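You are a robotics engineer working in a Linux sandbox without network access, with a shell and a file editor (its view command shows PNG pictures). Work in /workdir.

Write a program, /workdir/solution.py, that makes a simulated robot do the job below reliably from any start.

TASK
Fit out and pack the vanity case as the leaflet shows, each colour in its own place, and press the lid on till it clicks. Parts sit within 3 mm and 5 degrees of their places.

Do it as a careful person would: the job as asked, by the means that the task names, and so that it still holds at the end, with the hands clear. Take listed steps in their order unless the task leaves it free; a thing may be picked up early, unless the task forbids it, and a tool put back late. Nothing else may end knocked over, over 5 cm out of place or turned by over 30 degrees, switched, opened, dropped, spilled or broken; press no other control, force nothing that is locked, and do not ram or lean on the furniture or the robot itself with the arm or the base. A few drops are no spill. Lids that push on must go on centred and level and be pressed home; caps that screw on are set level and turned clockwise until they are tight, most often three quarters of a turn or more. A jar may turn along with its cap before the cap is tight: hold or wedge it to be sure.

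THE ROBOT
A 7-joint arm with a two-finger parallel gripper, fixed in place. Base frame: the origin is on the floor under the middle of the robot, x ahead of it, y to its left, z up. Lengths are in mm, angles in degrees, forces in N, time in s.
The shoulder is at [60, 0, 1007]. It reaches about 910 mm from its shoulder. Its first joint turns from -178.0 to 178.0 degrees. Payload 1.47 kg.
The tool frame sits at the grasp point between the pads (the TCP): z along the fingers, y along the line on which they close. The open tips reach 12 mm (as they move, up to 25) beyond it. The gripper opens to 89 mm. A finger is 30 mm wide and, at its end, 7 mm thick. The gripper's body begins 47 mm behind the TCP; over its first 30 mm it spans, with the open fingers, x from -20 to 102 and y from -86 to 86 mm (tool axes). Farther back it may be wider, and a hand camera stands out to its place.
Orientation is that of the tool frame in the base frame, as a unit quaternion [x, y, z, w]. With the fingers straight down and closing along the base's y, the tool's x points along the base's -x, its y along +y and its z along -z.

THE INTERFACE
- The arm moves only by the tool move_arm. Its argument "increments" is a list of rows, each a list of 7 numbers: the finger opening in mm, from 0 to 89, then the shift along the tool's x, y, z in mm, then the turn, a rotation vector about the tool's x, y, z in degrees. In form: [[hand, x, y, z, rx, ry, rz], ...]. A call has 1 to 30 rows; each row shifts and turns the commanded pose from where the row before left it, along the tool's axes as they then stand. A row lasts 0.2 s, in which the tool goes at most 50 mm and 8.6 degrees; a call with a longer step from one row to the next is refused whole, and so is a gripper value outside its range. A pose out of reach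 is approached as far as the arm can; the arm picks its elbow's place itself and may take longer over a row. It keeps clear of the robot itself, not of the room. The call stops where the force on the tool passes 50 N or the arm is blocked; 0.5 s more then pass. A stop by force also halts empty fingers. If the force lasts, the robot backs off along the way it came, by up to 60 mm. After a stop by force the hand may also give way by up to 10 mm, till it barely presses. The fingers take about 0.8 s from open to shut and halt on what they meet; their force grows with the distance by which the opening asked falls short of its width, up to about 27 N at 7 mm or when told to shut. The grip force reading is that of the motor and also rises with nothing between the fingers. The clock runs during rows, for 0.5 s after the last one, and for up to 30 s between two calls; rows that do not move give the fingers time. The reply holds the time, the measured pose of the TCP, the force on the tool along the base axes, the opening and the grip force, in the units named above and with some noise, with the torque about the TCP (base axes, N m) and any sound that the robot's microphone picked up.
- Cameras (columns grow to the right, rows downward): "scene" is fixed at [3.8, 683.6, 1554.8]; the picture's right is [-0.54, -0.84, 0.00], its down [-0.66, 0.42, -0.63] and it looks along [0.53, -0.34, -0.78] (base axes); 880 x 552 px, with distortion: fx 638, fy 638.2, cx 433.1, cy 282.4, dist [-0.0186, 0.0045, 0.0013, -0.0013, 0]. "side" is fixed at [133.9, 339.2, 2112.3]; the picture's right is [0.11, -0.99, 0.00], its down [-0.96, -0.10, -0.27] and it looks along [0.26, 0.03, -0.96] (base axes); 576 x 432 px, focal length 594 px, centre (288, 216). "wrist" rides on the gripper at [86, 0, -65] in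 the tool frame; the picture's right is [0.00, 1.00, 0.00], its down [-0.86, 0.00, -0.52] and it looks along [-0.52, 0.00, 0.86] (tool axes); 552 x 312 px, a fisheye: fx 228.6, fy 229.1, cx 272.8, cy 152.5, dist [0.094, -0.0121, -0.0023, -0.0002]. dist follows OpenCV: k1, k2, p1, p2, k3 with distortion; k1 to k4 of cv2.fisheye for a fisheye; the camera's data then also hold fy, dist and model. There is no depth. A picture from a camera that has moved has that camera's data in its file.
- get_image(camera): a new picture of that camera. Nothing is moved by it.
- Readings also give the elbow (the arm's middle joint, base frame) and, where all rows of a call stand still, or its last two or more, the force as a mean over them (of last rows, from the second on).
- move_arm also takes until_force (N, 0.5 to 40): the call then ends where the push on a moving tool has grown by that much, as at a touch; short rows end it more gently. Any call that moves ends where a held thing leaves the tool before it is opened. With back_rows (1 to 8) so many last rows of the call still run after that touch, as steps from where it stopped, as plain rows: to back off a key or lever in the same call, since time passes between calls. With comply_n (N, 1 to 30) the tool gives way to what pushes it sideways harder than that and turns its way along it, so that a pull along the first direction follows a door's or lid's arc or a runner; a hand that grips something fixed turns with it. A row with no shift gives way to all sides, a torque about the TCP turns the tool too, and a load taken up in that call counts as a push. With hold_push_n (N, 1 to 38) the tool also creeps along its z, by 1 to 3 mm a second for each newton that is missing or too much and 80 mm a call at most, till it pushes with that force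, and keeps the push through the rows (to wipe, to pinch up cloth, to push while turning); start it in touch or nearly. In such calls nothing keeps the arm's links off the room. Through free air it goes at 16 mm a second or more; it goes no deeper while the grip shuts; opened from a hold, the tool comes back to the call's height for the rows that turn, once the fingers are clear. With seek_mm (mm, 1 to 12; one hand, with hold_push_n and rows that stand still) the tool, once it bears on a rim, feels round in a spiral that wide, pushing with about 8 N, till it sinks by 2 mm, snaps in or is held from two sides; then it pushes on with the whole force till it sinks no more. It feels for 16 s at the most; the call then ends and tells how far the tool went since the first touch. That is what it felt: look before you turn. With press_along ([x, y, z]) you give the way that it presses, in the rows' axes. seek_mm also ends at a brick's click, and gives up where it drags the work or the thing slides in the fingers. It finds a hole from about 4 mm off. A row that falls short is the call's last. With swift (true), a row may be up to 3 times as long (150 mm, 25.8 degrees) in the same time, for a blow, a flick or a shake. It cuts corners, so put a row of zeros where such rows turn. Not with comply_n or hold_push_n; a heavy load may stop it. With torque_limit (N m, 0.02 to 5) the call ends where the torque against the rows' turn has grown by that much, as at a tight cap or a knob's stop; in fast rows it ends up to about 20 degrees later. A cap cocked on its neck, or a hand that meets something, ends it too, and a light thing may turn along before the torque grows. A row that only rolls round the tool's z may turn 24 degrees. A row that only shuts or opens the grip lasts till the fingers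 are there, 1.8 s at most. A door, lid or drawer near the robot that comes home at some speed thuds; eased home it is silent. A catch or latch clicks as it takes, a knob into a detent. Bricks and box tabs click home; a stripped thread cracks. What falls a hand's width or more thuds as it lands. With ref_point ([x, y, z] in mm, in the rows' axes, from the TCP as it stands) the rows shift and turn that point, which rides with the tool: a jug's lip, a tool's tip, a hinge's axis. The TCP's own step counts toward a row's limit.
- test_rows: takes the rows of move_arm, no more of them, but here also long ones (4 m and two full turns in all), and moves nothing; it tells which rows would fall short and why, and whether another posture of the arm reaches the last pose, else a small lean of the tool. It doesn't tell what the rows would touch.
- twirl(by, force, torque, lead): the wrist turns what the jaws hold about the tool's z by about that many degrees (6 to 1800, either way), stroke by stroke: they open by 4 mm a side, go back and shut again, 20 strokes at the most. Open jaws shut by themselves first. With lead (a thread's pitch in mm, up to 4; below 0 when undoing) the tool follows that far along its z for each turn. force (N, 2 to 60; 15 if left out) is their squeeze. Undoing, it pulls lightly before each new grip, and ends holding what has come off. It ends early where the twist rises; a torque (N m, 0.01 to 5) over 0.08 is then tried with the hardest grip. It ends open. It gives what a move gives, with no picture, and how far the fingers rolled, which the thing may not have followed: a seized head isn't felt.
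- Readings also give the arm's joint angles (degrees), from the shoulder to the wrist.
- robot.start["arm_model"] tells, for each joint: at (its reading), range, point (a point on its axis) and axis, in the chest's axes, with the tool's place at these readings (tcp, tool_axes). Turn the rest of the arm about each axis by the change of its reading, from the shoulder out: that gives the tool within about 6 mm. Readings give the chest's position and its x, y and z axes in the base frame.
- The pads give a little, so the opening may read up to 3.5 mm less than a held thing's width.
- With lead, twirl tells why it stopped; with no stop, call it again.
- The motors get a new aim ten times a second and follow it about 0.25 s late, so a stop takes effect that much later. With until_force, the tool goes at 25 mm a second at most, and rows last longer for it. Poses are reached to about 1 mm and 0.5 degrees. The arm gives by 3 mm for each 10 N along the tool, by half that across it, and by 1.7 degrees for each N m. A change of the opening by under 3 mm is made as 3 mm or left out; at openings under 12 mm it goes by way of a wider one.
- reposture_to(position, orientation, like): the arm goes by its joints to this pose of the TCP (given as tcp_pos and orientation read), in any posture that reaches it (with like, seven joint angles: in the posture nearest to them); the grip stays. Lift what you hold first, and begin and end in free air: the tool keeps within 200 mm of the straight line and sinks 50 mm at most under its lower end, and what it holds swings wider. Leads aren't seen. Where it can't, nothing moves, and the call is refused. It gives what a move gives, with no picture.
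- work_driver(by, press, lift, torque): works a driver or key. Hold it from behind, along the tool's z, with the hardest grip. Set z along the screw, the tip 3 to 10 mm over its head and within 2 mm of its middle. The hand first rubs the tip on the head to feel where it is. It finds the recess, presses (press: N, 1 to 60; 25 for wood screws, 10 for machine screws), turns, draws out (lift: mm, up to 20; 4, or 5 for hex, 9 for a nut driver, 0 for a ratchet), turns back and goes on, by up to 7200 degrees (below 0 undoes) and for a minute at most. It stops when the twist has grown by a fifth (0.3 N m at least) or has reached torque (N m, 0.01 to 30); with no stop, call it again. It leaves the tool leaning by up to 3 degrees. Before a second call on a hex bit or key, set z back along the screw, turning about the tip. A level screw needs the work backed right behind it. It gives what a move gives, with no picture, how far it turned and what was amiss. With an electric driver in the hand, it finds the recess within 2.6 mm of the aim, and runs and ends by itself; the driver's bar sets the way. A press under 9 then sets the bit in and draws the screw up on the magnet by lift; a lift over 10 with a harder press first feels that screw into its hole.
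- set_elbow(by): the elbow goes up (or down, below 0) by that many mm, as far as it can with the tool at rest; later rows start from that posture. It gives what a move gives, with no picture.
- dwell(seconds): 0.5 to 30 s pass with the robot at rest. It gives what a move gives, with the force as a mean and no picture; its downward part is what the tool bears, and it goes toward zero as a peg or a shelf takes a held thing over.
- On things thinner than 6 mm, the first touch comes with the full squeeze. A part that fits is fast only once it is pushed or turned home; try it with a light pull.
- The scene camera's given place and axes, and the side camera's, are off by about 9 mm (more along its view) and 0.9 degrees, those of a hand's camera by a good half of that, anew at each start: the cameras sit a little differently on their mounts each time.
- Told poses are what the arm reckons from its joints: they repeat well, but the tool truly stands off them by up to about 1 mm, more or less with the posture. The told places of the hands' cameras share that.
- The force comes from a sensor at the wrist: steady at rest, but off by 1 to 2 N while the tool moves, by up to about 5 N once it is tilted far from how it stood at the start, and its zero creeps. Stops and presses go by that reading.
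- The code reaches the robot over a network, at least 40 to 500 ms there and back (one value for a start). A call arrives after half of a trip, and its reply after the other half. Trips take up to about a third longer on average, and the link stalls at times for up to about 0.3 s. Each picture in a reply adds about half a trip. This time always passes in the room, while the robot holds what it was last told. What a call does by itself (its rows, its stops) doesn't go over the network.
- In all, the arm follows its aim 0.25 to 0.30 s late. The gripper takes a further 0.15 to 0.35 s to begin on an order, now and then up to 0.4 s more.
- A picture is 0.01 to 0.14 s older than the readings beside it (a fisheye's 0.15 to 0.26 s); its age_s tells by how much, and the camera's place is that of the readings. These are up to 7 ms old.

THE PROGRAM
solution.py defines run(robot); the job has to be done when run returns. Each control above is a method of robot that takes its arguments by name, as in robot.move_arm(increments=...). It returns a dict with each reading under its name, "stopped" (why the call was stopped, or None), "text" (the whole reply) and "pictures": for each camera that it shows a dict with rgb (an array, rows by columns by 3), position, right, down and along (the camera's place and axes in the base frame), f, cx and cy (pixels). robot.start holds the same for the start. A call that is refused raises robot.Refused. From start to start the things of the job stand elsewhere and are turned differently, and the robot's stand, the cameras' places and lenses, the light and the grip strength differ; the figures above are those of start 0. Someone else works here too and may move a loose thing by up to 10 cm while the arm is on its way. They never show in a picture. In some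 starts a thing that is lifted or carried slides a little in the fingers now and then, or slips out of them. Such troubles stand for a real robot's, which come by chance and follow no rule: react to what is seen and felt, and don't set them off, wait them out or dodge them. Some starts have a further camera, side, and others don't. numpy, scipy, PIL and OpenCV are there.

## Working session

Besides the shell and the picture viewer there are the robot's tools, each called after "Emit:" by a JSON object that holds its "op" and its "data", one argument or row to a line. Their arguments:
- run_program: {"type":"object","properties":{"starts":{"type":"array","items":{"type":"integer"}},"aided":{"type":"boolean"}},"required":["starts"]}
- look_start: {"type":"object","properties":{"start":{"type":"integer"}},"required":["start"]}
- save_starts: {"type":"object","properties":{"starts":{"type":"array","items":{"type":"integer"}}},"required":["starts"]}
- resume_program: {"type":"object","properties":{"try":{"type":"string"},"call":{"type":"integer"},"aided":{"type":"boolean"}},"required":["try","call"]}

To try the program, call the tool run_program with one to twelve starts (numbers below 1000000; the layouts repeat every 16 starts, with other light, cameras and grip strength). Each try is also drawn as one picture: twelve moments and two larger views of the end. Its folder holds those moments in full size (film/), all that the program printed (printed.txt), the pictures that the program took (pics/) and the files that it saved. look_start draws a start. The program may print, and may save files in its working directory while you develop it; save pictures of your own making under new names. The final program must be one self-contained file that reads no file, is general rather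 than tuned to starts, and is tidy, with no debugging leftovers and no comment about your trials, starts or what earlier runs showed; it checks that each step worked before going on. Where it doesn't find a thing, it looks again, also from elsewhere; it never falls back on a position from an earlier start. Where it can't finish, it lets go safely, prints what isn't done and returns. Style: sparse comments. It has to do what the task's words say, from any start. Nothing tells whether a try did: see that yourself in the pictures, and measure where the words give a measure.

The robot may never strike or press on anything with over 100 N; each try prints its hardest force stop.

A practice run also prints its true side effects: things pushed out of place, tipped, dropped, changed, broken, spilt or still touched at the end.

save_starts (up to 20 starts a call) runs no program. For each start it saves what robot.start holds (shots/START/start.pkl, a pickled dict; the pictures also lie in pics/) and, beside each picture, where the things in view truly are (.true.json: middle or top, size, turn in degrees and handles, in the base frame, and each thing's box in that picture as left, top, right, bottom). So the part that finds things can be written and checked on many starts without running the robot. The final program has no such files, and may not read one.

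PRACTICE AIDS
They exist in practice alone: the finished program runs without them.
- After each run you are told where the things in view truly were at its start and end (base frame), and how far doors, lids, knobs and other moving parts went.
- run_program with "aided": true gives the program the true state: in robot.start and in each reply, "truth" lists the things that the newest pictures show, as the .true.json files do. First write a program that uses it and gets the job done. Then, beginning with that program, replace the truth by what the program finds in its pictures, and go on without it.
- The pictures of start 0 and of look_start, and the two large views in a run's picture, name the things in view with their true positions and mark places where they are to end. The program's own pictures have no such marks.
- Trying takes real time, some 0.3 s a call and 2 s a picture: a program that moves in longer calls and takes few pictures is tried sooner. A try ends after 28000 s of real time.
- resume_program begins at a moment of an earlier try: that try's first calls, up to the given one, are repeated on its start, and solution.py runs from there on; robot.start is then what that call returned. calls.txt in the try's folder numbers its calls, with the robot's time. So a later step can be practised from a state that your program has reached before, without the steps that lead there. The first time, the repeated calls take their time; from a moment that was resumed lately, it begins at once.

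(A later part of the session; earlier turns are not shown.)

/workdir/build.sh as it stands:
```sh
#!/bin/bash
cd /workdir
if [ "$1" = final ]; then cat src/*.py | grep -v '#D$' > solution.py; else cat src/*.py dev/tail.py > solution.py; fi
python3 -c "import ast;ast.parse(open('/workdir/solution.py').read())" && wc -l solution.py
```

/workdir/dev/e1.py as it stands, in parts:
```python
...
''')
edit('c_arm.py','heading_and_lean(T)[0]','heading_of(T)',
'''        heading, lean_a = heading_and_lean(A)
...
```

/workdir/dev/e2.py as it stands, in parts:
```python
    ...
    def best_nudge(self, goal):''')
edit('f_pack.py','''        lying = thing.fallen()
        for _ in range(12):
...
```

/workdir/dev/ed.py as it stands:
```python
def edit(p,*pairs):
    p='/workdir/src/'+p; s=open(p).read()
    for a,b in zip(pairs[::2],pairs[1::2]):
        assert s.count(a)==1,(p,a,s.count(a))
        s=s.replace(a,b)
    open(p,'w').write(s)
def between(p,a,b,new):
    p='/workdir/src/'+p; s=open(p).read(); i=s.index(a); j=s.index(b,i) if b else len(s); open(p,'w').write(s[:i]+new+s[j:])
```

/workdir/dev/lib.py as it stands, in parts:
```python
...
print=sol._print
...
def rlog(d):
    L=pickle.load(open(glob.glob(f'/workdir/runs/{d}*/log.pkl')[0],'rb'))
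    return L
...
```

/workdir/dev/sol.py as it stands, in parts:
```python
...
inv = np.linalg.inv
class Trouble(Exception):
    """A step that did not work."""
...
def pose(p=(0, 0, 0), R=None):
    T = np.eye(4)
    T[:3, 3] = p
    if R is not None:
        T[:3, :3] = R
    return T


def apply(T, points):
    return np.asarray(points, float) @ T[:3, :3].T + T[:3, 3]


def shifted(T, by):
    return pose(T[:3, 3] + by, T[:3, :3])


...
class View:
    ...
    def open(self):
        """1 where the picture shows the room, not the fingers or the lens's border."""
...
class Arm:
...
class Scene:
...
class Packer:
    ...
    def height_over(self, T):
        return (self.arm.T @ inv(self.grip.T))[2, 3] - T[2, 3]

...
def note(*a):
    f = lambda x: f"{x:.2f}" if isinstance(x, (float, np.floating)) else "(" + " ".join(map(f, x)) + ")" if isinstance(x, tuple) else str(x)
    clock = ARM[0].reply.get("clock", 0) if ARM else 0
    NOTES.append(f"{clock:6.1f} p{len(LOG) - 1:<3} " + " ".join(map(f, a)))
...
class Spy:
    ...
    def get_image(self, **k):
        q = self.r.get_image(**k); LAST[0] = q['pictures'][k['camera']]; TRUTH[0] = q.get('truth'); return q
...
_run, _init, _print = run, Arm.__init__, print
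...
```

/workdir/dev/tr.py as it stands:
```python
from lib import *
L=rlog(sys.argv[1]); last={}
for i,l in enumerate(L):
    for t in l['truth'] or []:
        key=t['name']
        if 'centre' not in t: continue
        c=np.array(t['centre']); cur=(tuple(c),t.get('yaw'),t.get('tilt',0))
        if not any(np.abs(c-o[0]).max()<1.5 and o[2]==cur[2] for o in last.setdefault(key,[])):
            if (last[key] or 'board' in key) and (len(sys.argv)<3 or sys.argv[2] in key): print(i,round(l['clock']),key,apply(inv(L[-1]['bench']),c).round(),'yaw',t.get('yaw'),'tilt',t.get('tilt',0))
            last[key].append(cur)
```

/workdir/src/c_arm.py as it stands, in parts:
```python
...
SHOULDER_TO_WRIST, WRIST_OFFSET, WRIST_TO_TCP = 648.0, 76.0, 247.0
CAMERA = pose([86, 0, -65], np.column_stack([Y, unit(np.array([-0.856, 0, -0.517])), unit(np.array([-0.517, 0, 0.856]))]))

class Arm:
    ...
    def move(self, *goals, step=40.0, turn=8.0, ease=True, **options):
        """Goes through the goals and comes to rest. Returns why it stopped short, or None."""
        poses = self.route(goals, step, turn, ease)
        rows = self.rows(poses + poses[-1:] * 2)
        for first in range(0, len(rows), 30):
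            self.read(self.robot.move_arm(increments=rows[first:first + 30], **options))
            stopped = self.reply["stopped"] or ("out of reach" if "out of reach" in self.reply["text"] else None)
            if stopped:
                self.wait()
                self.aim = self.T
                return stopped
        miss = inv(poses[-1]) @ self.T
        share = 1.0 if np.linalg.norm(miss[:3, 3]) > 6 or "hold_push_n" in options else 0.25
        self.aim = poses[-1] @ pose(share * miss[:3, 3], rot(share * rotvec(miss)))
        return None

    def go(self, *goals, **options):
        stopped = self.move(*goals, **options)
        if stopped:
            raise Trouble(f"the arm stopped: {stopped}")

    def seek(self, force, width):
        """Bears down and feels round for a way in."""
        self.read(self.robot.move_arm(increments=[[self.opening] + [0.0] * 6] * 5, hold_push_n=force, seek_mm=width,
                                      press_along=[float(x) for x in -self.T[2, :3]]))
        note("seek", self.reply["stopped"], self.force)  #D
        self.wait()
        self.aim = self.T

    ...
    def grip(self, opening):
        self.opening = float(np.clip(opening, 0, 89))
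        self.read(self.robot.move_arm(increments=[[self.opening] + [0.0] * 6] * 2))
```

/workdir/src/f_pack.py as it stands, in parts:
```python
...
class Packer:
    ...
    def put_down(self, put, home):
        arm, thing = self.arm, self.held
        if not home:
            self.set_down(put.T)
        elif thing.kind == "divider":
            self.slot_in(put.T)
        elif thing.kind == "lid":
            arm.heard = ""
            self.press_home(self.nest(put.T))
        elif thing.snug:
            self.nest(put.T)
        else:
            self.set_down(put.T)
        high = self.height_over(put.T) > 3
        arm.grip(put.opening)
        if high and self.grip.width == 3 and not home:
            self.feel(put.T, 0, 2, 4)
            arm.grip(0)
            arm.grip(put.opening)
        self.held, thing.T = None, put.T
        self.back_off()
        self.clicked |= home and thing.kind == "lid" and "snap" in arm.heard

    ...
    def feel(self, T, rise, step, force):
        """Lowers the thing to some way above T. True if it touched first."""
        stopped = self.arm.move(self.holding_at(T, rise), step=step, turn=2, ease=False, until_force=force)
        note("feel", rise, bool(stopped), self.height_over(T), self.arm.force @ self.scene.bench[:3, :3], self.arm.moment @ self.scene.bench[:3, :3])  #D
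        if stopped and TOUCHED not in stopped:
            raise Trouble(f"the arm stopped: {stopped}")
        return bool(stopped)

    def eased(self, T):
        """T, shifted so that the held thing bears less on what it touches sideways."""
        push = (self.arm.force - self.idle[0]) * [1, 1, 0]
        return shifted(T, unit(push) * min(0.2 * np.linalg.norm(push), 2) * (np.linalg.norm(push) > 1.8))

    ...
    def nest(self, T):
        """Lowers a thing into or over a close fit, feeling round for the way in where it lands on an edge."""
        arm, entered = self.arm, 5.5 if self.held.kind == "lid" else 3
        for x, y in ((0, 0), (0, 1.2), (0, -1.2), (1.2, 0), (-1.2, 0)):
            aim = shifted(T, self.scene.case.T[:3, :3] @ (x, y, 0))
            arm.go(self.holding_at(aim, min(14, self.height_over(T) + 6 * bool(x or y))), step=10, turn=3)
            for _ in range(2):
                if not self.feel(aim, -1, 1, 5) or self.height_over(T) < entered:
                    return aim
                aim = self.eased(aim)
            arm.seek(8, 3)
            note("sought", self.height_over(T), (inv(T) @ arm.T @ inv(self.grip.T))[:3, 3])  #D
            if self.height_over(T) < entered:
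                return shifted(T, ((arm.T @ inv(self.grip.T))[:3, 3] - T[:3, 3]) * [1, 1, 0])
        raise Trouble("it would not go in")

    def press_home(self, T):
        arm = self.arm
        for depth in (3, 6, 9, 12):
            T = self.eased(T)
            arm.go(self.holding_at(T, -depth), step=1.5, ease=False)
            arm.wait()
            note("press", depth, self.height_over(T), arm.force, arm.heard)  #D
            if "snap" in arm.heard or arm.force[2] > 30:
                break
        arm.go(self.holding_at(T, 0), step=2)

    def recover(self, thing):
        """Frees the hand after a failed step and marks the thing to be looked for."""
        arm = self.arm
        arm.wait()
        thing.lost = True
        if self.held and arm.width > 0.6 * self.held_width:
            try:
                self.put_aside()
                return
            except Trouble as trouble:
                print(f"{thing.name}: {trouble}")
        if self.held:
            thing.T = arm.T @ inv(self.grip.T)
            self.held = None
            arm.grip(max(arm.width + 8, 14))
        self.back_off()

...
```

```bash
cd /workdir && ls runs/020_start111 runs/020_start111/film; ls runs/020_start111/pics | tail -30; tail -60 runs/020_start111/calls.txt
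```

```text
runs/020_start111:
calls.txt
film
film.png
pics
printed.txt
solution.py

runs/020_start111/film:
00_0s.png
01_41s.png
02_90s.png
03_127s.png
04_182s.png
05_263s.png
06_407s.png
07_563s.png
08_733s.png
09_862s.png
10_1008s.png
11_1142s.png
534_wrist.json
534_wrist.png
538_wrist.json
538_wrist.png
542_wrist.json
542_wrist.png
551_wrist.json
551_wrist.png
553_wrist.json
553_wrist.png
555_wrist.json
555_wrist.png
558_wrist.json
558_wrist.png
560_wrist.json
560_wrist.png
562_wrist.json
562_wrist.png
564_wrist.json
564_wrist.png
568_wrist.json
568_wrist.png
572_wrist.json
572_wrist.png
576_wrist.json
576_wrist.png
594_wrist.json
594_wrist.png
596_wrist.json
596_wrist.png
482 1021.6 s move_arm
483 1021.9 s get_image
484 1024.8 s move_arm
485 1028.2 s move_arm
486 1033.5 s move_arm
487 1033.8 s get_image
488 1035.8 s move_arm
489 1037.2 s move_arm
490 1039.9 s move_arm
491 1044.1 s move_arm
492 1045.6 s move_arm
493 1048.2 s move_arm
494 1049.5 s move_arm
495 1052.5 s move_arm
496 1052.8 s get_image
497 1055.5 s move_arm
498 1055.7 s get_image
499 1058.9 s move_arm
500 1059.2 s get_image
501 1061.7 s move_arm
502 1061.9 s get_image
503 1064.5 s move_arm
504 1064.7 s get_image
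505 1068.2 s move_arm
506 1068.4 s get_image
507 1071.1 s move_arm
508 1071.4 s get_image
509 1072.4 s test_rows
510 1072.7 s test_rows
511 1077.0 s move_arm
512 1077.3 s get_image
513 1079.7 s move_arm
514 1082.6 s move_arm
515 1084.2 s move_arm
516 1084.4 s get_image
517 1087.4 s move_arm
518 1091.0 s move_arm
519 1095.1 s move_arm
520 1095.3 s get_image
521 1099.3 s move_arm
522 1102.0 s move_arm
523 1106.2 s move_arm
524 1107.8 s move_arm
525 1109.0 s dwell
526 1110.8 s move_arm
527 1112.1 s dwell
528 1114.8 s move_arm
529 1116.1 s dwell
530 1119.0 s move_arm
531 1120.2 s dwell
532 1122.2 s move_arm
533 1125.1 s move_arm
534 1127.6 s move_arm
535 1129.8 s move_arm
536 1134.5 s move_arm
537 1134.7 s get_image
538 1137.5 s move_arm
539 1137.7 s get_image
540 1139.6 s move_arm
541 1142.0 s move_arm
```

View /workdir/runs/020_start111/film.png

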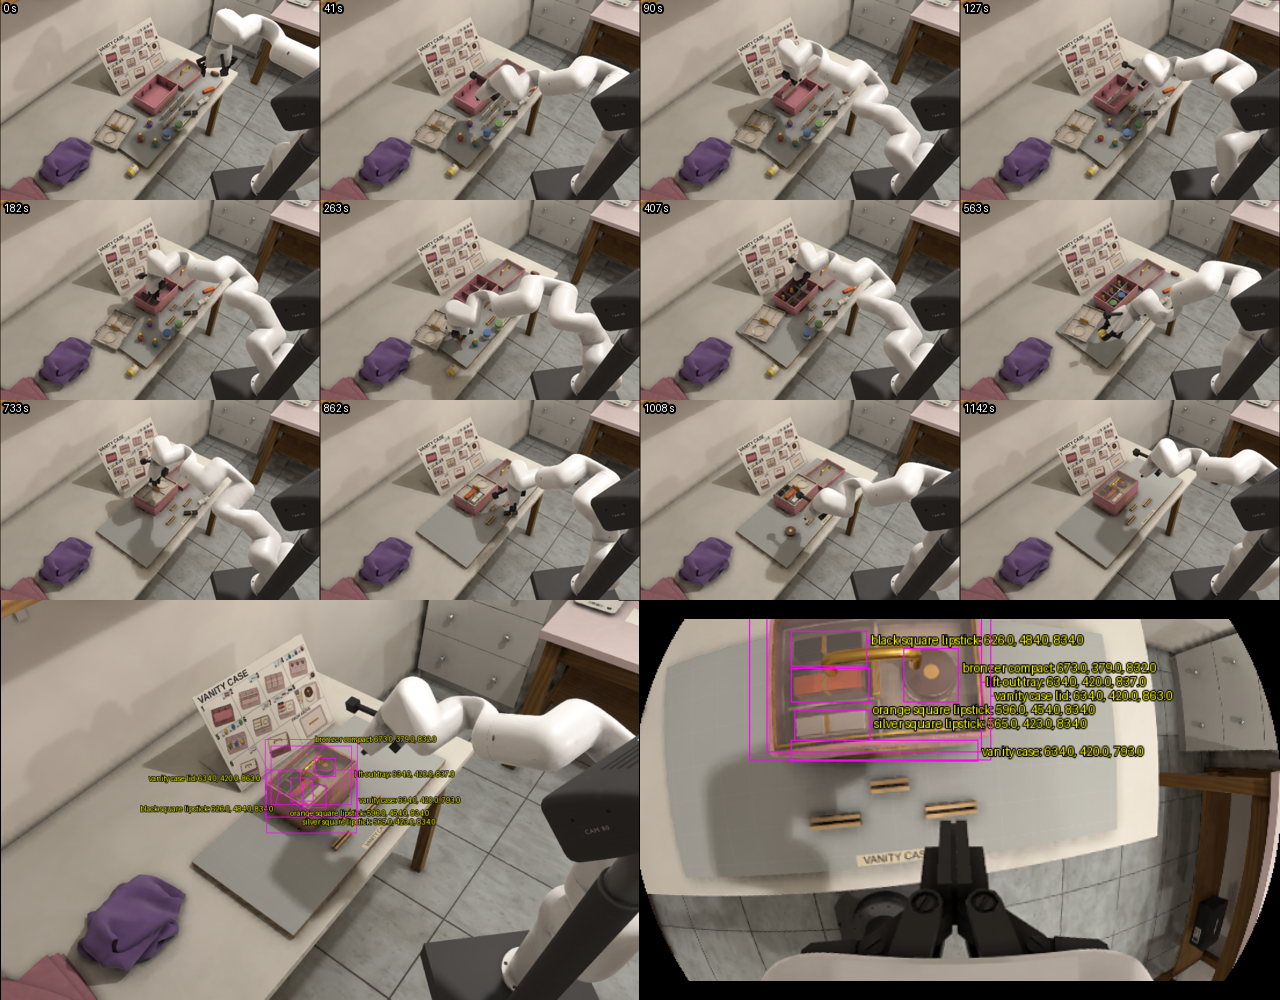

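```bash
cd /workdir && python3 -c "
import cv2,numpy as np
ims=[cv2.imread(f'runs/020_start111/pics/{n}_wrist.png') for n in (551,553,555,558,560,562,594,596)]
cv2.imwrite('v/a.png',np.vstack([np.hstack(ims[i:i+2]) for i in range(0,8,2)]))
"; ls runs/020_start111/pics/*.png | tail -32 | tr '\n' ' '
```

```text
runs/020_start111/pics/452_wrist.png runs/020_start111/pics/454_wrist.png runs/020_start111/pics/456_wrist.png runs/020_start111/pics/462_wrist.png runs/020_start111/pics/467_wrist.png runs/020_start111/pics/476_wrist.png runs/020_start111/pics/478_wrist.png runs/020_start111/pics/483_wrist.png runs/020_start111/pics/487_wrist.png runs/020_start111/pics/491_wrist.png runs/020_start111/pics/501_wrist.png runs/020_start111/pics/503_wrist.png runs/020_start111/pics/508_wrist.png runs/020_start111/pics/512_wrist.png runs/020_start111/pics/517_wrist.png runs/020_start111/pics/527_wrist.png runs/020_start111/pics/530_wrist.png runs/020_start111/pics/534_wrist.png runs/020_start111/pics/538_wrist.png runs/020_start111/pics/542_wrist.png runs/020_start111/pics/551_wrist.png runs/020_start111/pics/553_wrist.png runs/020_start111/pics/555_wrist.png runs/020_start111/pics/558_wrist.png runs/020_start111/pics/560_wrist.png runs/020_start111/pics/562_wrist.png runs/020_start111/pics/564_wrist.png runs/020_start111/pics/568_wrist.png runs/020_start111/pics/572_wrist.png runs/020_start111/pics/576_wrist.png runs/020_start111/pics/594_wrist.png runs/020_start111/pics/596_wrist.png 
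```

View /workdir/v/a.png

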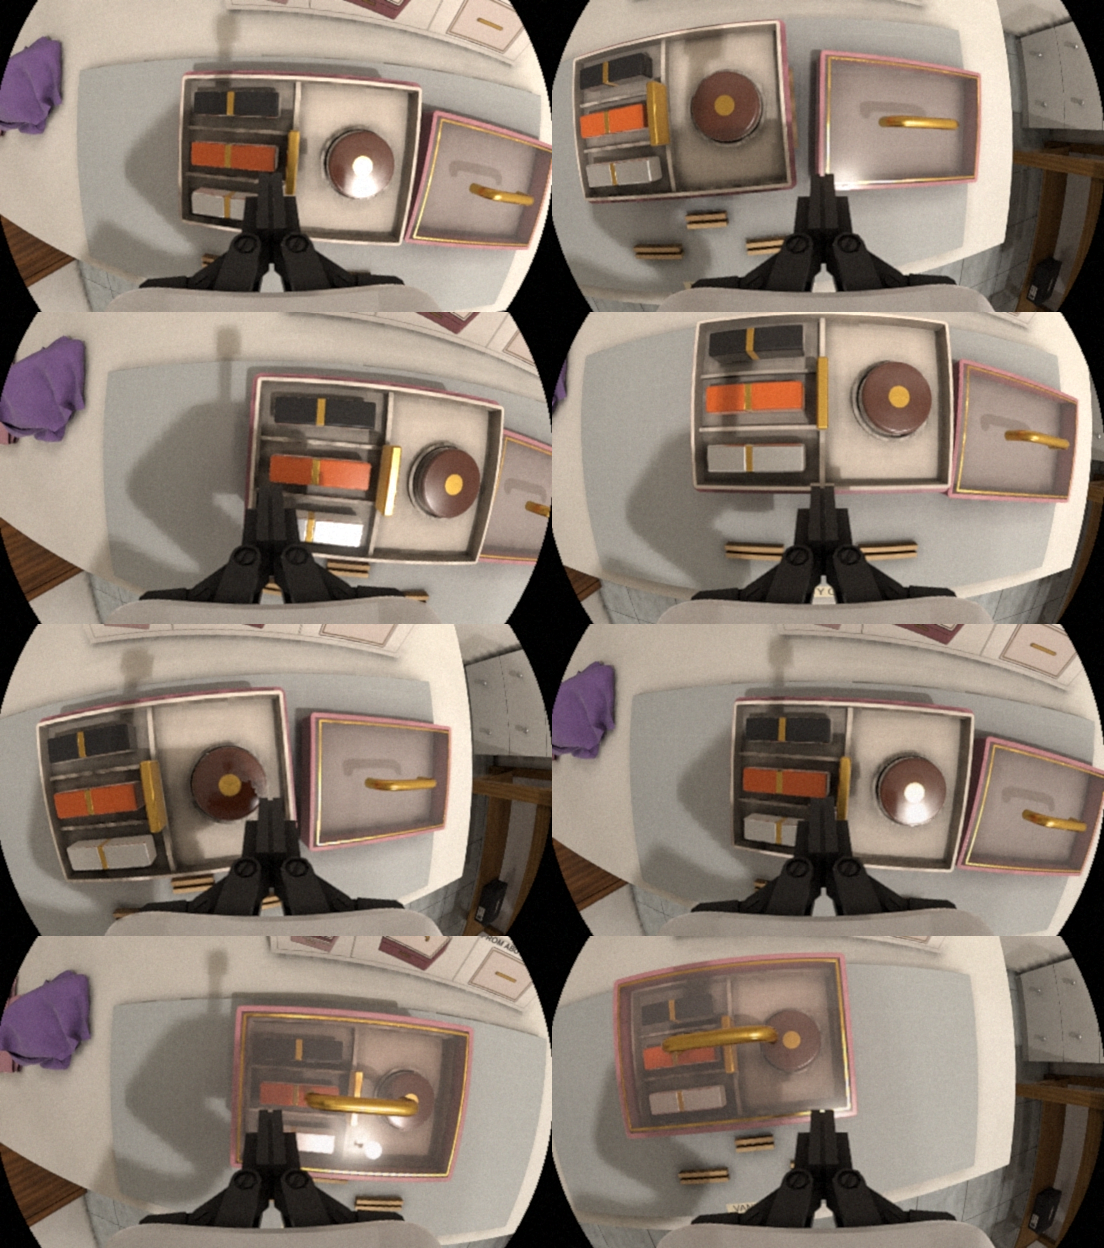

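```bash
cd /workdir && ./build.sh
```

```text
2067 solution.py
```

Emit:
{"op": "run_program", "data": {
  "starts": [111],
  "aided": true
}}

```text
start 111: the program ran to its end; ended at 1221 s after 593 calls; force stops 0; side effects: none; picture: runs/021_start111/film.png
truly, at the start (base frame, mm): long divider middle [549.0, 336.0, 778.0], turned -45.0 degrees; short divider middle [465.0, 363.0, 778.0], turned -45.0 degrees; short divider middle [576.0, 253.0, 778.0], turned -45.0 degrees; red mini polish bottle middle [369.0, 531.0, 785.0], turned -45.0 degrees; purple mini polish bottle middle [450.0, 476.0, 785.0], turned -39.0 degrees; teal mini polish bottle middle [329.0, 463.0, 785.0], turned 7.0 degrees; green travel pot middle [412.0, 332.0, 782.0], turned -152.0 degrees; blue travel pot middle [366.0, 399.0, 782.0], turned 137.0 degrees; yellow travel pot middle [209.0, 581.0, 759.0], turned 47.0 degrees; lift-out tray middle [446.0, 653.0, 775.0], turned 147.0 degrees; black square lipstick middle [496.0, 250.0, 768.0], turned 88.0 degrees; orange square lipstick middle [647.0, 112.0, 768.0], turned -70.0 degrees; silver square lipstick middle [573.0, 163.0, 768.0], turned 118.0 degrees; bronzer compact middle [785.0, 36.0, 760.0], turned 12.0 degrees; vanity case lid middle [791.0, 225.0, 793.0], turned -50.0 degrees; vanity case work board middle [591.0, 379.0, 755.0], turned -45.0 degrees
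truly, at the end (base frame, mm): long divider middle [634.0, 420.0, 783.0], turned -45.0 degrees; short divider middle [609.0, 444.0, 783.0], turned 45.0 degrees; short divider middle [658.0, 395.0, 783.0], turned 45.0 degrees; red mini polish bottle middle [609.0, 494.0, 790.0], turned 39.0 degrees; purple mini polish bottle middle [657.0, 444.0, 790.0], turned 5.0 degrees; teal mini polish bottle middle [707.0, 394.0, 790.0], turned 55.0 degrees; green travel pot middle [561.0, 444.0, 787.0], turned 95.0 degrees; blue travel pot middle [610.0, 395.0, 787.0], turned -159.0 degrees; yellow travel pot middle [658.0, 344.0, 787.0], turned -45.0 degrees; lift-out tray middle [633.0, 420.0, 837.0], turned -45.0 degrees; black square lipstick middle [628.0, 485.0, 834.0], turned -45.0 degrees; orange square lipstick middle [596.0, 455.0, 834.0], turned -45.0 degrees; silver square lipstick middle [566.0, 424.0, 834.0], turned -45.0 degrees; bronzer compact middle [672.0, 379.0, 832.0], turned 94.0 degrees; vanity case lid middle [634.0, 420.0, 863.0], turned -45.0 degrees; vanity case middle [634.0, 420.0, 793.0], turned -45.0 degrees
compact: the fingers did not close on it as planned
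compact: the arm stopped: stopped in row 6: the held thing left the tool; the commanded pose is now the measured one
compact: the arm stopped: stopped in row 9: the held thing left the tool; the commanded pose is now the measured one
The case is packed and its lid has clicked home.
```

```bash
cd /workdir && grep -n "lipstick\|audit\|case\|calib\|tray" runs/021_start111/notes.txt | tail -70 | cut -c1-220; cd dev; python3 tr.py 021_start111 lipstick; python3 tr.py 021_start111 tray
```

```text
77: 353.1 p33  case 0.77 221 [ 0.77 -1.16  0.  ] -0.05
79: 372.8 p35  case 0.74 190 [ 0.85 -1.02  0.  ] -0.03
87: 396.1 p38  case 0.72 199 [ 0.93 -1.09  0.  ] -0.02
90: 420.1 p40  case 0.72 171 [ 0.83 -1.09  0.  ] 0.01
98: 445.6 p43  case 0.75 160 [ 1.01 -1.21  0.  ] -0.01
101: 470.2 p45  case 0.76 188 [ 0.73 -1.08  0.  ] 0.02
109: 492.6 p48  case 0.79 184 [ 0.96 -0.94  0.  ] -0.02
112: 517.5 p50  case 0.77 173 [ 0.94 -1.03  0.  ] -0.00
129: 592.0 p58  case 0.73 214 [ 0.61 -1.04  0.  ] -0.01
132: 616.2 p60  case 0.79 116 [ 0.79 -1.08  0.  ] -0.00
135: 625.2 p63  case 0.80 197 [ 0.71 -0.94  0.  ] 0.00
136: 625.2 p63  audit long divider 1.44 0.53 [ 0.06 -0.16  0.17]
137: 625.2 p63  audit left short divider 1.45 0.29 [-0.27 -0.3   0.38]
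138: 625.2 p63  audit right short divider 1.41 0.64 [-0.38 -0.24  0.57]
139: 625.2 p63  audit red bottle 1.27 0.32 [ 0.07  0.47 -0.02]
140: 625.2 p63  audit purple bottle 1.15 0.08 [ 0.14 -1.64 -0.  ]
141: 625.2 p63  audit teal bottle 1.33 0.48 [ 0.53 -0.94 -0.  ]
142: 625.2 p63  audit green pot 1.04 0.40 [1.33 0.11 0.04]
143: 625.2 p63  audit blue pot 1.11 0.18 [0.95 0.92 0.07]
144: 625.2 p63  audit yellow pot 1.13 0.66 [ 0.6  -1.85  0.  ]
148: 630.9 p64  recheck tray 1.43 0.80 479 0.79 err [ 1.5 -0.2 -0.4] yaw -0 tilt 0
149: 638.0 p64  take tray 8.10 [-0.23  0.09  0.59] [0.5 0.1 0. ] [60. 62. -1. 52.  0. 53.  3.]
154: 672.9 p68  locate tray [1.34] err [ 1.4 -0.3 -0.3] yaw 1 tilt 0
156: 678.3 p69  recheck tray 1.51 0.81 508 0.42 err [ 1.2 -0.2 -0.2] yaw 1 tilt 0
157: 685.5 p69  take tray 8.10 [0.15 0.15 0.63] [ 0.   0.3 -0.2] [ 80.  49. -27.  79.  16.  59.  96.]
160: 697.0 p71  case 0.79 47 [ 1.07 -0.94  0.  ] -0.03
162: 718.5 p73  case loose 0.60 95
163: 718.5 p73  case 0.41 66 [ 1.07 -0.94  0.  ] -0.03
164: 718.5 p73  inspect tray 0.79 1.40 1011 [ 0.01 -0.23 -0.05] [0.22 0.32] err [ 0.7 -0.7 -0.2] yaw -0 tilt 0
165: 718.5 p73  PRINT tray: in place
167: 724.9 p74  recheck silver lipstick 1.07 0.57 131 1.12 err [ 0.2 -0.8  0.1] yaw 1 tilt 0
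168: 732.7 p74  take silver lipstick 20.00 [ 0.7  -0.05  0.4 ] [ 0.1 -0.2  0. ] [ 48.  32. -33. 110.  25.  47.  62.]
171: 749.5 p76  case 0.72 306 [ 0.79 -0.9   0.  ] -0.07
174: 773.0 p78  case 0.79 425 [ 1.21 -1.01 -0.  ] -0.08
175: 773.0 p78  inspect silver lipstick 0.55 1.01 254 [1.99 0.35 0.08] [2.02 0.79] err [ 1.2 -0.3 -0.3] yaw -1 tilt 0
177: 783.9 p78  take silver lipstick 74.00 [-0.46  0.19  0.09] [0.  0.2 1.9] [ 50.  45. -16.  71.  12.  65. -10.]
180: 800.0 p81  case 0.79 425 [ 1.16 -0.77 -0.  ] -0.08
181: 800.0 p81  inspect silver lipstick 0.53 0.99 258 [ 1.16 -0.1   0.09] [1.17 0.34] err [ 1.   0.2 -0.3] yaw -0 tilt 0
182: 800.0 p81  PRINT silver lipstick: in place
184: 806.3 p82  recheck orange lipstick 1.56 0.85 135 1.00 err [ 0.9  0.1 -0.6] yaw -0 tilt 0
185: 814.0 p82  take orange lipstick 20.50 [-0.1  -0.74  0.23] [-0.1  0.3 -0.1] [ 41.  41. -36.  98.  32.  48.  60.]
188: 825.4 p84  case 0.78 314 [ 1.11 -0.95 -0.  ] -0.09
191: 848.8 p86  case 0.81 519 [ 1.09 -0.83 -0.  ] -0.06
192: 848.8 p86  inspect orange lipstick 0.61 1.17 258 [ 0.19 -0.5   0.07] [0.54 0.48] err [ 0.2 -0.8 -0.4] yaw -1 tilt 0
193: 848.8 p86  PRINT orange lipstick: in place
195: 853.5 p87  recheck black lipstick 0.57 0.34 124 1.50 err [ 1.1 -0.8 -0.4] yaw -0 tilt 0
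196: 860.1 p89  locate black lipstick [1.04 1.04 1.01] err [ 0.4  0.4 -0.6] yaw -0 tilt 0
197: 872.2 p89  take black lipstick 20.00 [ 0.53  0.08 -0.25] [-0.1  0.3  0.1] [ 36.  22.  -6. 120.   5.  39. -61.]
200: 886.6 p91  case 0.81 334 [ 1.11 -1.09  0.  ] -0.02
203: 910.9 p93  case 0.75 419 [ 1.05 -0.55 -0.  ] -0.00
204: 910.9 p93  inspect black lipstick 0.44 0.90 256 [ 1.3  -0.73 -0.02] [1.49 1.66] err [ 0.8 -0.7 -0.4] yaw -2 tilt 0
205: 910.9 p93  PRINT black lipstick: in place
240:1089.0 p112 case 0.75 338 [ 1.3 -0.7 -0. ] -0.02
242:1110.0 p114 case 0.75 431 [ 1.33 -0.83 -0.  ] -0.05
245:1119.0 p117 case 0.77 438 [ 1.23 -0.94 -0.  ] -0.02
246:1119.0 p117 audit silver lipstick 1.35 4.29 [4.42 0.6  0.05]
247:1125.5 p119 case 0.79 389 [ 1.07 -0.87 -0.  ] -0.07
248:1125.5 p119 inspect silver lipstick 0.55 1.01 254 [4.61 0.56 0.05] [4.65 1.43] err [ 1.5 -0.7 -0.4] yaw -1 tilt 0
249:1125.5 p119 audit orange lipstick 1.05 2.11 [0.18 1.45 0.01]
250:1125.5 p119 audit black lipstick 1.22 1.94 [ 1.49 -0.13 -0.02]
251:1125.5 p119 audit compact 0.73 1.27 [-0.4   1.17  0.49]
253:1136.6 p119 take silver lipstick 74.00 [ 0.05 -0.05 -0.04] [ 0.5  0.2 -0.1] [44. 45. -6. 71.  5. 64. -6.]
256:1152.9 p122 case 0.78 389 [ 1.1  -0.99  0.  ] -0.07
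257:1152.9 p122 inspect silver lipstick 0.56 1.03 254 [1.56 0.75 0.05] [1.74 0.04] err [ 1.3 -0.6 -0.4] yaw -0 tilt 0
258:1152.9 p122 PRINT silver lipstick: in place
264:1176.7 p125 case loose 0.00 0
265:1176.7 p125 case 0.00 0 [ 1.1  -0.99  0.  ] -0.07
272:1216.3 p127 case loose 0.00 0
273:1216.3 p127 case 0.00 0 [ 1.1  -0.99  0.  ] -0.07
276:1220.7 p127 PRINT The case is packed and its lid has clicked home.
76 750 silver square lipstick [-49. -46. 137.] yaw -45.0 tilt 1
77 770 silver square lipstick [-50. -45.  76.] yaw -45.0 tilt 0
84 825 orange square lipstick [-51.   0. 134.] yaw -45.0 tilt 1
85 846 orange square lipstick [-50.  -0.  76.] yaw -45.0 tilt 0
91 887 black square lipstick [-50.  43. 138.] yaw -45.0 tilt 11
92 908 black square lipstick [-50.  44.  76.] yaw -45.0 tilt 0
108 1062 silver square lipstick [-48. -44.  76.] yaw -46.0 tilt 0
126 1213 black square lipstick [-50.  41.  76.] yaw -45.0 tilt 0
126 1213 orange square lipstick [-51.  -3.  76.] yaw -45.0 tilt 0
66 649 lift-out tray [-261.  -79.  118.] yaw -135.0 tilt 0
67 670 lift-out tray [-261.  -80.   17.] yaw -135.0 tilt 0
71 697 lift-out tray [  1. -52. 118.] yaw -45.0 tilt 1
72 716 lift-out tray [ 0. -0. 79.] yaw -45.0 tilt 0
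```

```bash
cd /workdir && sed -n '206,276p' runs/021_start111/notes.txt | cut -c1-240
```

```text
 910.9 p93  plan inf None
 910.9 p93  plan 3.98 (1 0.53 2.45 74 65)
 910.9 p93  plan 1.49 (1 0.07 0.42 74 65)
 916.7 p94  recheck compact 1.58 0.73 84 0.28 err [-0.5 -0.2 -1.3] yaw 118 tilt 27
 925.3 p94  take compact 55.10 [ 0.29 -0.13  0.85] [-0.2 -0.1 -0.2] [  4.  64. -11.  51.  25.  62.   8.]
 925.3 p95  in hand 0.88 0.88 0.40 127 [0.76 0.07 0.03] [ 0.   -0.01  0.  ] 55.10 err [-1.2 -0.4 -1.1] yaw -26 tilt 27
 940.1 p96  in hand 1.41 1.41 0.63 137 [-0.24  0.1   0.52] [-0.03  0.87 -0.01] 55.10 err [ 0.2 -0.4 -2.7] yaw -26 tilt 1
 948.1 p96  feel 4 False 3.25 [-0.71  0.42 -0.7 ] [-0.04 -0.11 -0.02]
 950.7 p96  feel -1 False -0.75 [-0.64  0.21 -0.7 ] [-0.01 -0.11 -0.01]
 964.3 p98  locate compact [1.34] err [ 1.2 -0.1  0.8] yaw -26 tilt 0
 964.3 p98  plan 1.47 (1 0.05 0.42 74 65)
 969.9 p99  recheck compact 0.79 0.36 113 1.30 err [ 2.4 -0.7  0.8] yaw -26 tilt 0
 978.0 p99  take compact 0.00 [ 0.76 -0.19 -0.55] [ 0.1  0.3 -0.2] [ 47.  34.   6. 101.   3.  43. -70.]
 980.2 p99  PRINT compact: the fingers did not close on it as planned
 993.5 p101 locate compact [0.01 1.6  1.59] err [ 0.5 -0.5 -0.1] yaw 40 tilt 0
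 993.5 p101 plan 1.46 (1 0.04 0.42 74 65)
1000.1 p102 recheck compact 0.87 0.39 112 1.09 err [ 1.5 -0.2 -0.1] yaw 40 tilt 0
1008.1 p102 take compact 55.60 [-0.5   0.08  0.45] [ 0.3  0.1 -0.2] [ 52.  44.   7.  85.   0.  49. -69.]
1008.1 p103 in hand 0.84 0.84 0.25 160 [-0.47 -0.01 -0.15] [0.   0.01 0.  ] 55.60 err [ 1.7 -0.7 -1. ] yaw 115 tilt 0
1014.6 p103 REPLY stopped in row 6: the held thing left the tool; the commanded pose is now the measured one thud 13.20 [447.6 513.5 914. ] False
1017.8 p103 PRINT compact: the arm stopped: stopped in row 6: the held thing left the tool; the commanded pose is now the measured one
1029.7 p105 locate compact [-6.34  1.54  1.52] err [ 0.6 -0.7 -0.2] yaw 54 tilt 0
1029.7 p105 plan 1.45 (1 0.02 0.42 74 65)
1034.8 p106 recheck compact 1.36 0.54 95 0.72 err [ 1.3 -0.5 -0.2] yaw 54 tilt 0
1043.0 p106 take compact 55.60 [ 0.56  0.32 -0.17] [ 0.2  0.3 -0.1] [61. 43. -7. 86.  5. 47. 16.]
1043.0 p107 in hand 0.83 0.83 0.25 134 [-0.77  0.02 -0.04] [ 0.01 -0.03  0.  ] 55.60 err [ 0.3  1.6 -1. ] yaw 40 tilt 0
1049.7 p107 REPLY stopped in row 9: the held thing left the tool; the commanded pose is now the measured one None 0.00 [556.7 448.6 913.8] False
1053.6 p107 PRINT compact: the arm stopped: stopped in row 9: the held thing left the tool; the commanded pose is now the measured one
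1064.8 p109 locate compact [-2.77  1.06  1.05] err [-0.4 -0.2 -1.6] yaw -79 tilt 180
1064.8 p109 plan 1.81 (1 0.38 0.42 74 65)
1069.9 p110 recheck compact 1.00 0.45 94 0.91 err [ 0.1 -1.  -1.6] yaw -79 tilt 180
1078.2 p110 take compact 55.60 [ 0.17 -0.08 -0.06] [ 0.1  0.4 -0.1] [ 61.  49. -11.  77.   6.  51.  38.]
1078.2 p111 in hand 0.72 0.72 0.35 116 [0.29 0.03 0.07] [ 0.01 -0.04  0.  ] 55.60 err [-0.8 -0.5 -1.2] yaw -79 tilt 180
1089.0 p112 in hand 0.64 0.64 0.30 161 [-0.21  0.11 -0.06] [-0.08 -0.31 -0.01] 55.60 err [-0.5 -0.7 -1.9] yaw -78 tilt 179
1089.0 p112 case 0.75 338 [ 1.3 -0.7 -0. ] -0.02
1098.1 p112 feel -1 False -1.00 [-0.35  0.92  1.1 ] [-0.07 -0.07  0.03]
1110.0 p114 case 0.75 431 [ 1.33 -0.83 -0.  ] -0.05
1110.0 p114 inspect compact 0.31 0.78 233 [ 0.21  0.93 -0.06] [1.24 2.54] err [ 0.3  1.  -0.1] yaw -79 tilt 180
1110.0 p114 PRINT compact: in place
1119.0 p117 case 0.77 438 [ 1.23 -0.94 -0.  ] -0.02
1119.0 p117 audit silver lipstick 1.35 4.29 [4.42 0.6  0.05]
1125.5 p119 case 0.79 389 [ 1.07 -0.87 -0.  ] -0.07
1125.5 p119 inspect silver lipstick 0.55 1.01 254 [4.61 0.56 0.05] [4.65 1.43] err [ 1.5 -0.7 -0.4] yaw -1 tilt 0
1125.5 p119 audit orange lipstick 1.05 2.11 [0.18 1.45 0.01]
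1125.5 p119 audit black lipstick 1.22 1.94 [ 1.49 -0.13 -0.02]
1125.5 p119 audit compact 0.73 1.27 [-0.4   1.17  0.49]
1125.5 p119 nudge 4.87
1136.6 p119 take silver lipstick 74.00 [ 0.05 -0.05 -0.04] [ 0.5  0.2 -0.1] [44. 45. -6. 71.  5. 64. -6.]
1136.6 p120 in hand 1.06 1.06 0.35 245 [-0.35  0.16 -0.03] [-0.   -0.11 -0.  ] 74.00 err [ 0.2 -0.2  0.1] yaw -1 tilt 0
1141.9 p120 feel -1 False 0.25 [-0.07 -0.07  1.6 ] [-0.03  0.    0.04]
1152.9 p122 case 0.78 389 [ 1.1  -0.99  0.  ] -0.07
1152.9 p122 inspect silver lipstick 0.56 1.03 254 [1.56 0.75 0.05] [1.74 0.04] err [ 1.3 -0.6 -0.4] yaw -0 tilt 0
1152.9 p122 PRINT silver lipstick: in place
1152.9 p122 plan 0.93 (0.00 0.47 0.46 30 21)
1158.6 p123 recheck lid 1.32 0.73 472 0.66 err [ 0.6  0.1 -0.9] yaw 180 tilt 0
1165.7 p123 take lid 11.90 [ 0.19 -0.69 -0.46] [ 0.1  0.2 -0.3] [ 31.  61. -25.  54.  18.  53.  64.]
1165.7 p124 in hand 1.18 1.18 0.67 403 [0.13 0.11 0.03] [ 0.13 -0.02 -0.05] 11.90 err [ 0.6  0.3 -0.9] yaw 0 tilt 0
1176.7 p125 in hand 1.11 1.11 0.59 410 [-1.39 -0.02 -0.27] [0.19 0.12 0.08] 11.90 err [-0.9 -0.4 -1.1] yaw -0 tilt 0
1176.7 p125 case loose 0.00 0
1176.7 p125 case 0.00 0 [ 1.1  -0.99  0.  ] -0.07
1187.4 p125 feel -1 True 8.80 [-1.2   0.35 -3.4 ] [-0.04 -0.02  0.06]
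1190.5 p125 feel -1 False 1.75 [-2.9   0.78  1.2 ] [ 0.08 -0.14  0.01]
1193.3 p125 press 3 1.53 [-2.4  1.9  3.6] 
1196.3 p125 press 6 1.43 [-3.9  0.7  8.3] 
1196.3 p125 REPLY None snap 11.90 [629.5 419.5 905.8] False
1200.2 p125 press 9 0.45 [-8.3 -1.5 18.5] snap
1216.3 p127 case loose 0.00 0
1216.3 p127 case 0.00 0 [ 1.1  -0.99  0.  ] -0.07
1216.3 p127 inspect lid 0.69 1.25 1164 [-0.23  0.3   0.48] [0.59 0.38] err [ 0.4 -0.4 -1. ] yaw 0 tilt 0
1216.3 p127 PRINT lid: in place
1220.7 p127 PRINT The case is packed and its lid has clicked home.
```

```bash
cd /workdir/dev && cat > t26.py <<'E'
"""how far things in the case move during the lid step"""
from lib import *
for d in sorted(glob.glob('/workdir/runs/01[3-5]*')+glob.glob('/workdir/runs/02[1-9]*')+glob.glob('/workdir/runs/0[3-9]*')):
    d=d.split('/')[-1]
    if len(sys.argv)>1 and d[:3]<sys.argv[1]: continue
    try: L=rlog(d)
    except Exception: continue
    B=L[-1]['bench']
    if not L[-1]['truth']: continue
    au=[i for i,l in enumerate(L) if 'audit' in l['tag']]
    if len(au)<4: continue
    def last(idx):
        r={}
        for l in idx:
            for t in l['truth'] or []:
                if 'centre' in t: r[t['name']]=apply(inv(B),t['centre'])
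        return r
    a=last(L[:-2]); b=last(L[-2:])
    print(d,apply(inv(B),[60,0,0])[:2].round(),' '.join(f"{k.split()[0][:3]} {(b[k]-a[k])[:2].round(1)}" for k in b if k in a and any(w in k for w in ('lipstick','compact','tray'))))
    for line in open(f'/workdir/runs/{d}/notes.txt'):
        if ' press ' in line: print('      ',line.strip()[:150])
E
python3 t26.py
```

```text
014_start50 [-259. -603.] lif [ 0.7 -0.7] bla [0. 0.] ora [0. 0.] sil [0.7 0.7] bro [0. 0.]
       1043.0 p98  press 3 0.98 [-1.9 -0.1  4. ]
       1045.7 p98  press 6 0.88 [-3.3 -0.7  7.8]
       1049.3 p98  press 9 -0.43 [-8.3 -2.8 19.1] snap
014_start53 [-157. -504.] lif [-0.7 -3.5] bla [-0.7 -4.9] ora [-0.7 -3.5] sil [-0.  -2.8] bro [-0.7 -4.9]
       906.9 p104 press 3 2.65 [-3.3 -5.1 14.7]
       909.8 p104 press 6 2.45 [-2.5 -3.9 20.2]
       913.7 p104 press 9 -0.24 [-3.  -5.1 35.7] snap
015_start51 [-158. -603.] lif [0. 0.] bla [-0.7 -3.5] ora [ 0.  -2.8] sil [ 0.7 -0.7] bro [0. 0.]
       911.3 p108 press 3 1.94 [ 0.4 -1.   4.6]
       913.9 p108 press 6 1.97 [-1.5 -1.  10.3]
       917.6 p108 press 9 0.58 [-4.6 -3.2 21.3] snap
015_start55 [-206. -602.] lif [ 1.4 -1.4] bla [ 0.7 -3.5] ora [ 0.7 -3.5] sil [ 1.4 -1.4] bro [ 0.7 -2.1]
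       905.0 p96  press 3 2.06 [-1.1  1.   6. ]
       907.8 p96  press 6 2.17 [-3.6  0.3 11.6]
       911.6 p96  press 9 1.14 [-9.3 -1.  24.7] snap
015_start56 [-158. -654.] lif [0. 0.] bla [0. 0.] ora [0. 0.] sil [0. 0.] bro [0. 0.]
015_start57 [-208. -604.] lif [-0.7 -0.7] bla [-0.7 -3.5] ora [-0.7 -2.1] sil [-1.4 -1.4] bro [-0.7 -0.7]
       952.3 p103 press 3 0.85 [ 0.7 -2.7  4.1]
       955.0 p103 press 6 0.68 [ 0.9 -3.   8.7]
       958.6 p103 press 9 -0.51 [-2.9 -5.2 19.9] snap
015_start58 [-157. -652.] lif [0. 0.] bla [ 0.7 -3.5] ora [ 0.7 -0.7] sil [ 0.  -1.4] bro [ 0.  -2.8]
       974.0 p101 press 3 1.55 [-3.2  1.1  6.7]
       977.0 p101 press 6 1.47 [-5.2  0.7 11.7]
       980.7 p101 press 9 0.22 [-10.9   1.2  22.8] snap
021_start111 [-109. -703.] lif [-0.7 -0.7] bla [-0.  -2.8] ora [-0.7 -2.1] sil [-0.  -1.4] bro [-0.  -1.4]
       1193.3 p125 press 3 1.53 [-2.4  1.9  3.6]
       1196.3 p125 press 6 1.43 [-3.9  0.7  8.3]
       1200.2 p125 press 9 0.45 [-8.3 -1.5 18.5] snap
```

```bash
cd /workdir/dev && cat > hook_lid.py <<'E'
_move, _nest = Arm.move, Packer.nest
def watch(P, tag):
    q = P.arm.robot.r.get_image(camera="scene"); t = {x['name']: x for x in q['truth']}
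    t.update({x['name']: x for x in P.arm.robot.r.get_image(camera="wrist")['truth']})
    B = inv(P.scene.bench)
    _print(tag, (P.arm.force @ P.scene.bench[:3, :3]).round(1), (P.arm.moment @ P.scene.bench[:3, :3]).round(2), P.arm.heard, ' '.join(f"{k.split()[-1][:3] if 'lip' not in k else k[:3]} {apply(B, x['centre']).round(1)}{x.get('tilt') or ''}" for k, x in t.items() if 'centre' in x and (any(w in k for w in ('lipstick', 'lid')) or k == 'vanity case')))
def _watched_nest(self, T):
    P = self
    def move(arm, *a, **k):
        r = _move(arm, *a, **k)
        if P.held: watch(P, f"{P.height_over(T):.1f}")
        elif not getattr(P, 'seen', 0): P.seen = 1; watch(P, 'after')
        return r
    Arm.move = move
    return _nest(self, T)
Packer.nest = _watched_nest
E
python3 mkresume.py 021_start111 122 "_r0=_restore
def _r1(S):
    _r0(S)
    for t in S.things[:-1]: t.done=True
    S.things[-1].lost=False
Scene.find_case=_r1
Packer.audit_under=lambda s,c:None" hook_lid.py
```

```text
2067 solution.py
call 560
```

Emit:
{"op": "resume_program", "data": {
  "try": "021_start111",
  "call": 560,
  "aided": true
}}

```text
start 111: the program ran to its end; ended at 1230 s after 50 calls; force stops 1, the hardest at 50 N; side effects: none; picture: runs/022_start111/film.png
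truly, at the start (base frame, mm): long divider middle [549.0, 336.0, 778.0], turned -45.0 degrees; short divider middle [465.0, 363.0, 778.0], turned -45.0 degrees; short divider middle [576.0, 253.0, 778.0], turned -45.0 degrees; red mini polish bottle middle [369.0, 531.0, 785.0], turned -45.0 degrees; purple mini polish bottle middle [450.0, 476.0, 785.0], turned -39.0 degrees; teal mini polish bottle middle [329.0, 463.0, 785.0], turned 7.0 degrees; green travel pot middle [412.0, 332.0, 782.0], turned -152.0 degrees; blue travel pot middle [366.0, 399.0, 782.0], turned 137.0 degrees; yellow travel pot middle [209.0, 581.0, 759.0], turned 47.0 degrees; lift-out tray middle [446.0, 653.0, 775.0], turned 147.0 degrees; black square lipstick middle [496.0, 250.0, 768.0], turned 88.0 degrees; orange square lipstick middle [647.0, 112.0, 768.0], turned -70.0 degrees; silver square lipstick middle [573.0, 163.0, 768.0], turned 118.0 degrees; bronzer compact middle [785.0, 36.0, 760.0], turned 12.0 degrees; vanity case lid middle [791.0, 225.0, 793.0], turned -50.0 degrees; vanity case work board middle [591.0, 379.0, 755.0], turned -45.0 degrees
truly, at the end (base frame, mm): long divider middle [634.0, 420.0, 783.0], turned -45.0 degrees; short divider middle [609.0, 444.0, 783.0], turned 45.0 degrees; short divider middle [658.0, 395.0, 783.0], turned 45.0 degrees; red mini polish bottle middle [609.0, 495.0, 790.0], turned 39.0 degrees; purple mini polish bottle middle [657.0, 444.0, 790.0], turned 5.0 degrees; teal mini polish bottle middle [707.0, 394.0, 790.0], turned 55.0 degrees; green travel pot middle [561.0, 444.0, 787.0], turned 95.0 degrees; blue travel pot middle [610.0, 395.0, 787.0], turned -159.0 degrees; yellow travel pot middle [658.0, 344.0, 787.0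], turned -45.0 degrees; lift-out tray middle [633.0, 420.0, 837.0], turned -45.0 degrees; black square lipstick middle [629.0, 486.0, 834.0], turned -45.0 degrees; orange square lipstick middle [597.0, 456.0, 834.0], turned -45.0 degrees; silver square lipstick middle [567.0, 424.0, 834.0], turned -45.0 degrees; bronzer compact middle [673.0, 379.0, 832.0], turned 94.0 degrees; vanity case lid middle [634.0, 420.0, 863.0], turned -45.0 degrees; vanity case middle [634.0, 420.0, 793.0], turned -45.0 degrees
13.7 [-0.1  0.3 -2.9] [-0.01 -0.03  0.02]  bla [-49.8  44.1  76.4] ora [-50.5  -0.5  76.4] sil [-50.5 -44.3  76.4] lid [  0.4  -0.5 118.4] cas [ 0.4 -0.5 35.4]
1.8 [-0.4  1.1  1.1] [-0.06 -0.05  0.  ]  bla [-49.8  44.1  76.4] ora [-50.5  -0.5  76.4] sil [-50.5 -44.3  76.4] lid [  0.4  -0.5 106.4] cas [ 0.4 -0.5 35.4]
1.7 [-0.6 -0.4  5.3] [-0.1  -0.04  0.01]  bla [-49.8  44.1  76.4] ora [-50.5  -0.5  76.4] sil [-50.5 -44.3  76.4] lid [  0.4  -0.5 106.4] cas [ 0.4 -0.5 35.4]
1.6 [-1.  -2.8 10.1] [-0.16 -0.01  0.09]  bla [-49.8  44.1  76.4] ora [-50.5  -0.5  76.4] sil [-50.5 -44.3  76.4] lid [  0.4  -0.5 106.4] cas [ 0.4 -0.5 35.4]
1.1 [-2.2 -4.9 19.4] [-0.08 -0.02 -0.03]  bla [-49.1  44.8  76.4] ora [-51.2   0.2  76.4] sil [-50.5 -44.3  76.4] lid [ -0.3   0.2 106.4] cas [ 0.4 -0.5 35.4]
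-0.3 [-2.5 -6.1 31.2] [ 0.05 -0.18 -0.1 ] snap bla [-49.8  45.5  76.4] ora [-51.2   0.2  76.4] sil [-49.8 -43.6  76.4] lid [ -0.3   0.2 105.4] cas [-0.3  0.2 35.4]
-0.6 [-1.8 -1.8 29.4] [ 0.11 -0.2  -0.24] snap bla [-49.8  45.5  76.4] ora [-51.2   0.2  76.4] sil [-49.8 -43.6  76.4] lid [ -0.3   0.2 105.4] cas [-0.3  0.2 35.4]
after [-0.4  0.4 -0.5] [-0.01 -0.07  0.  ] snap bla [-49.8  42.7  76.4] ora [-51.2  -1.2  76.4] sil [-49.8 -45.   76.4] lid [  0.4  -0.5 105.4] cas [ 0.4 -0.5 35.4]
The case is packed and its lid has clicked home.
```

```bash
cd /workdir/dev && python3 - <<'E'
from ed import *
edit('c_arm.py',
'''        share = 1.0 if np.linalg.norm(miss[:3, 3]) > 6 or "hold_push_n" in options else 0.25
''','''        pressing = np.linalg.norm(self.force) > 7
        share = 1.0 if "hold_push_n" in options else 0.0 if pressing else 1.0 if np.linalg.norm(miss[:3, 3]) > 6 else 0.25
''',
'''    def seek(self, force, width):''','''    def bear(self, force):
        """Shifts the aim by what the arm gives, till about that force acts on the tool."""
        for _ in range(4):
            excess, R = self.force - force, self.T[:3, :3]
            if np.linalg.norm(excess) < 2.5:
                break
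            self.go(shifted(self.aim, R @ (GIVE * (excess @ R))), step=1.5, ease=False)
            note("bear", self.force, self.moment, self.heard)  #D

    def seek(self, force, width):''',
'''CAMERA = pose(''','''GIVE = np.array([0.18, 0.18, 0.36])
CAMERA = pose(''')
between('f_pack.py','    def press_home(self, T):','    def recover(','''    def press_home(self):
        """Bears straight down on the lid, a little harder each time."""
        for force in range(8, 41, 4):
            self.arm.bear(self.idle[0] + force * Z)
            if "snap" in self.arm.heard:
                break

''')
edit('f_pack.py','''            self.press_home(self.nest(put.T))
''','''            self.nest(put.T)
            self.press_home()
''',
'''        high = self.height_over(put.T) > 3
''','''        if np.linalg.norm(arm.force - self.idle[0]) > 7:
            arm.bear(self.idle[0] + 2 * Z)  # Let go under load, the arm would spring and jolt the case.
        high = self.height_over(put.T) > 3
''')
between('f_pack.py','            for _ in range(2):\n                if not self.feel(aim','        raise Trouble("it would not go in")','''            for _ in range(2):
                if not self.feel(aim, -1, 1, 5) or self.height_over(T) < entered:
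                    return
                aim = self.eased(aim)
            arm.seek(8, 3)
            note("sought", self.height_over(T), (inv(T) @ arm.T @ inv(self.grip.T))[:3, 3])  #D
            if self.height_over(T) < entered:
                return
''')
E
cat > lidstate.py <<'E'
_r0=_restore
def _r1(S):
    _r0(S)
    for t in S.things[:-1]: t.done=True
    S.things[-1].lost=False
Scene.find_case=_r1
Packer.audit_under=lambda s,c:None
E
python3 mkresume.py 021_start111 122 lidstate.py hook_lid.py
```

```text
2077 solution.py
call 560
```

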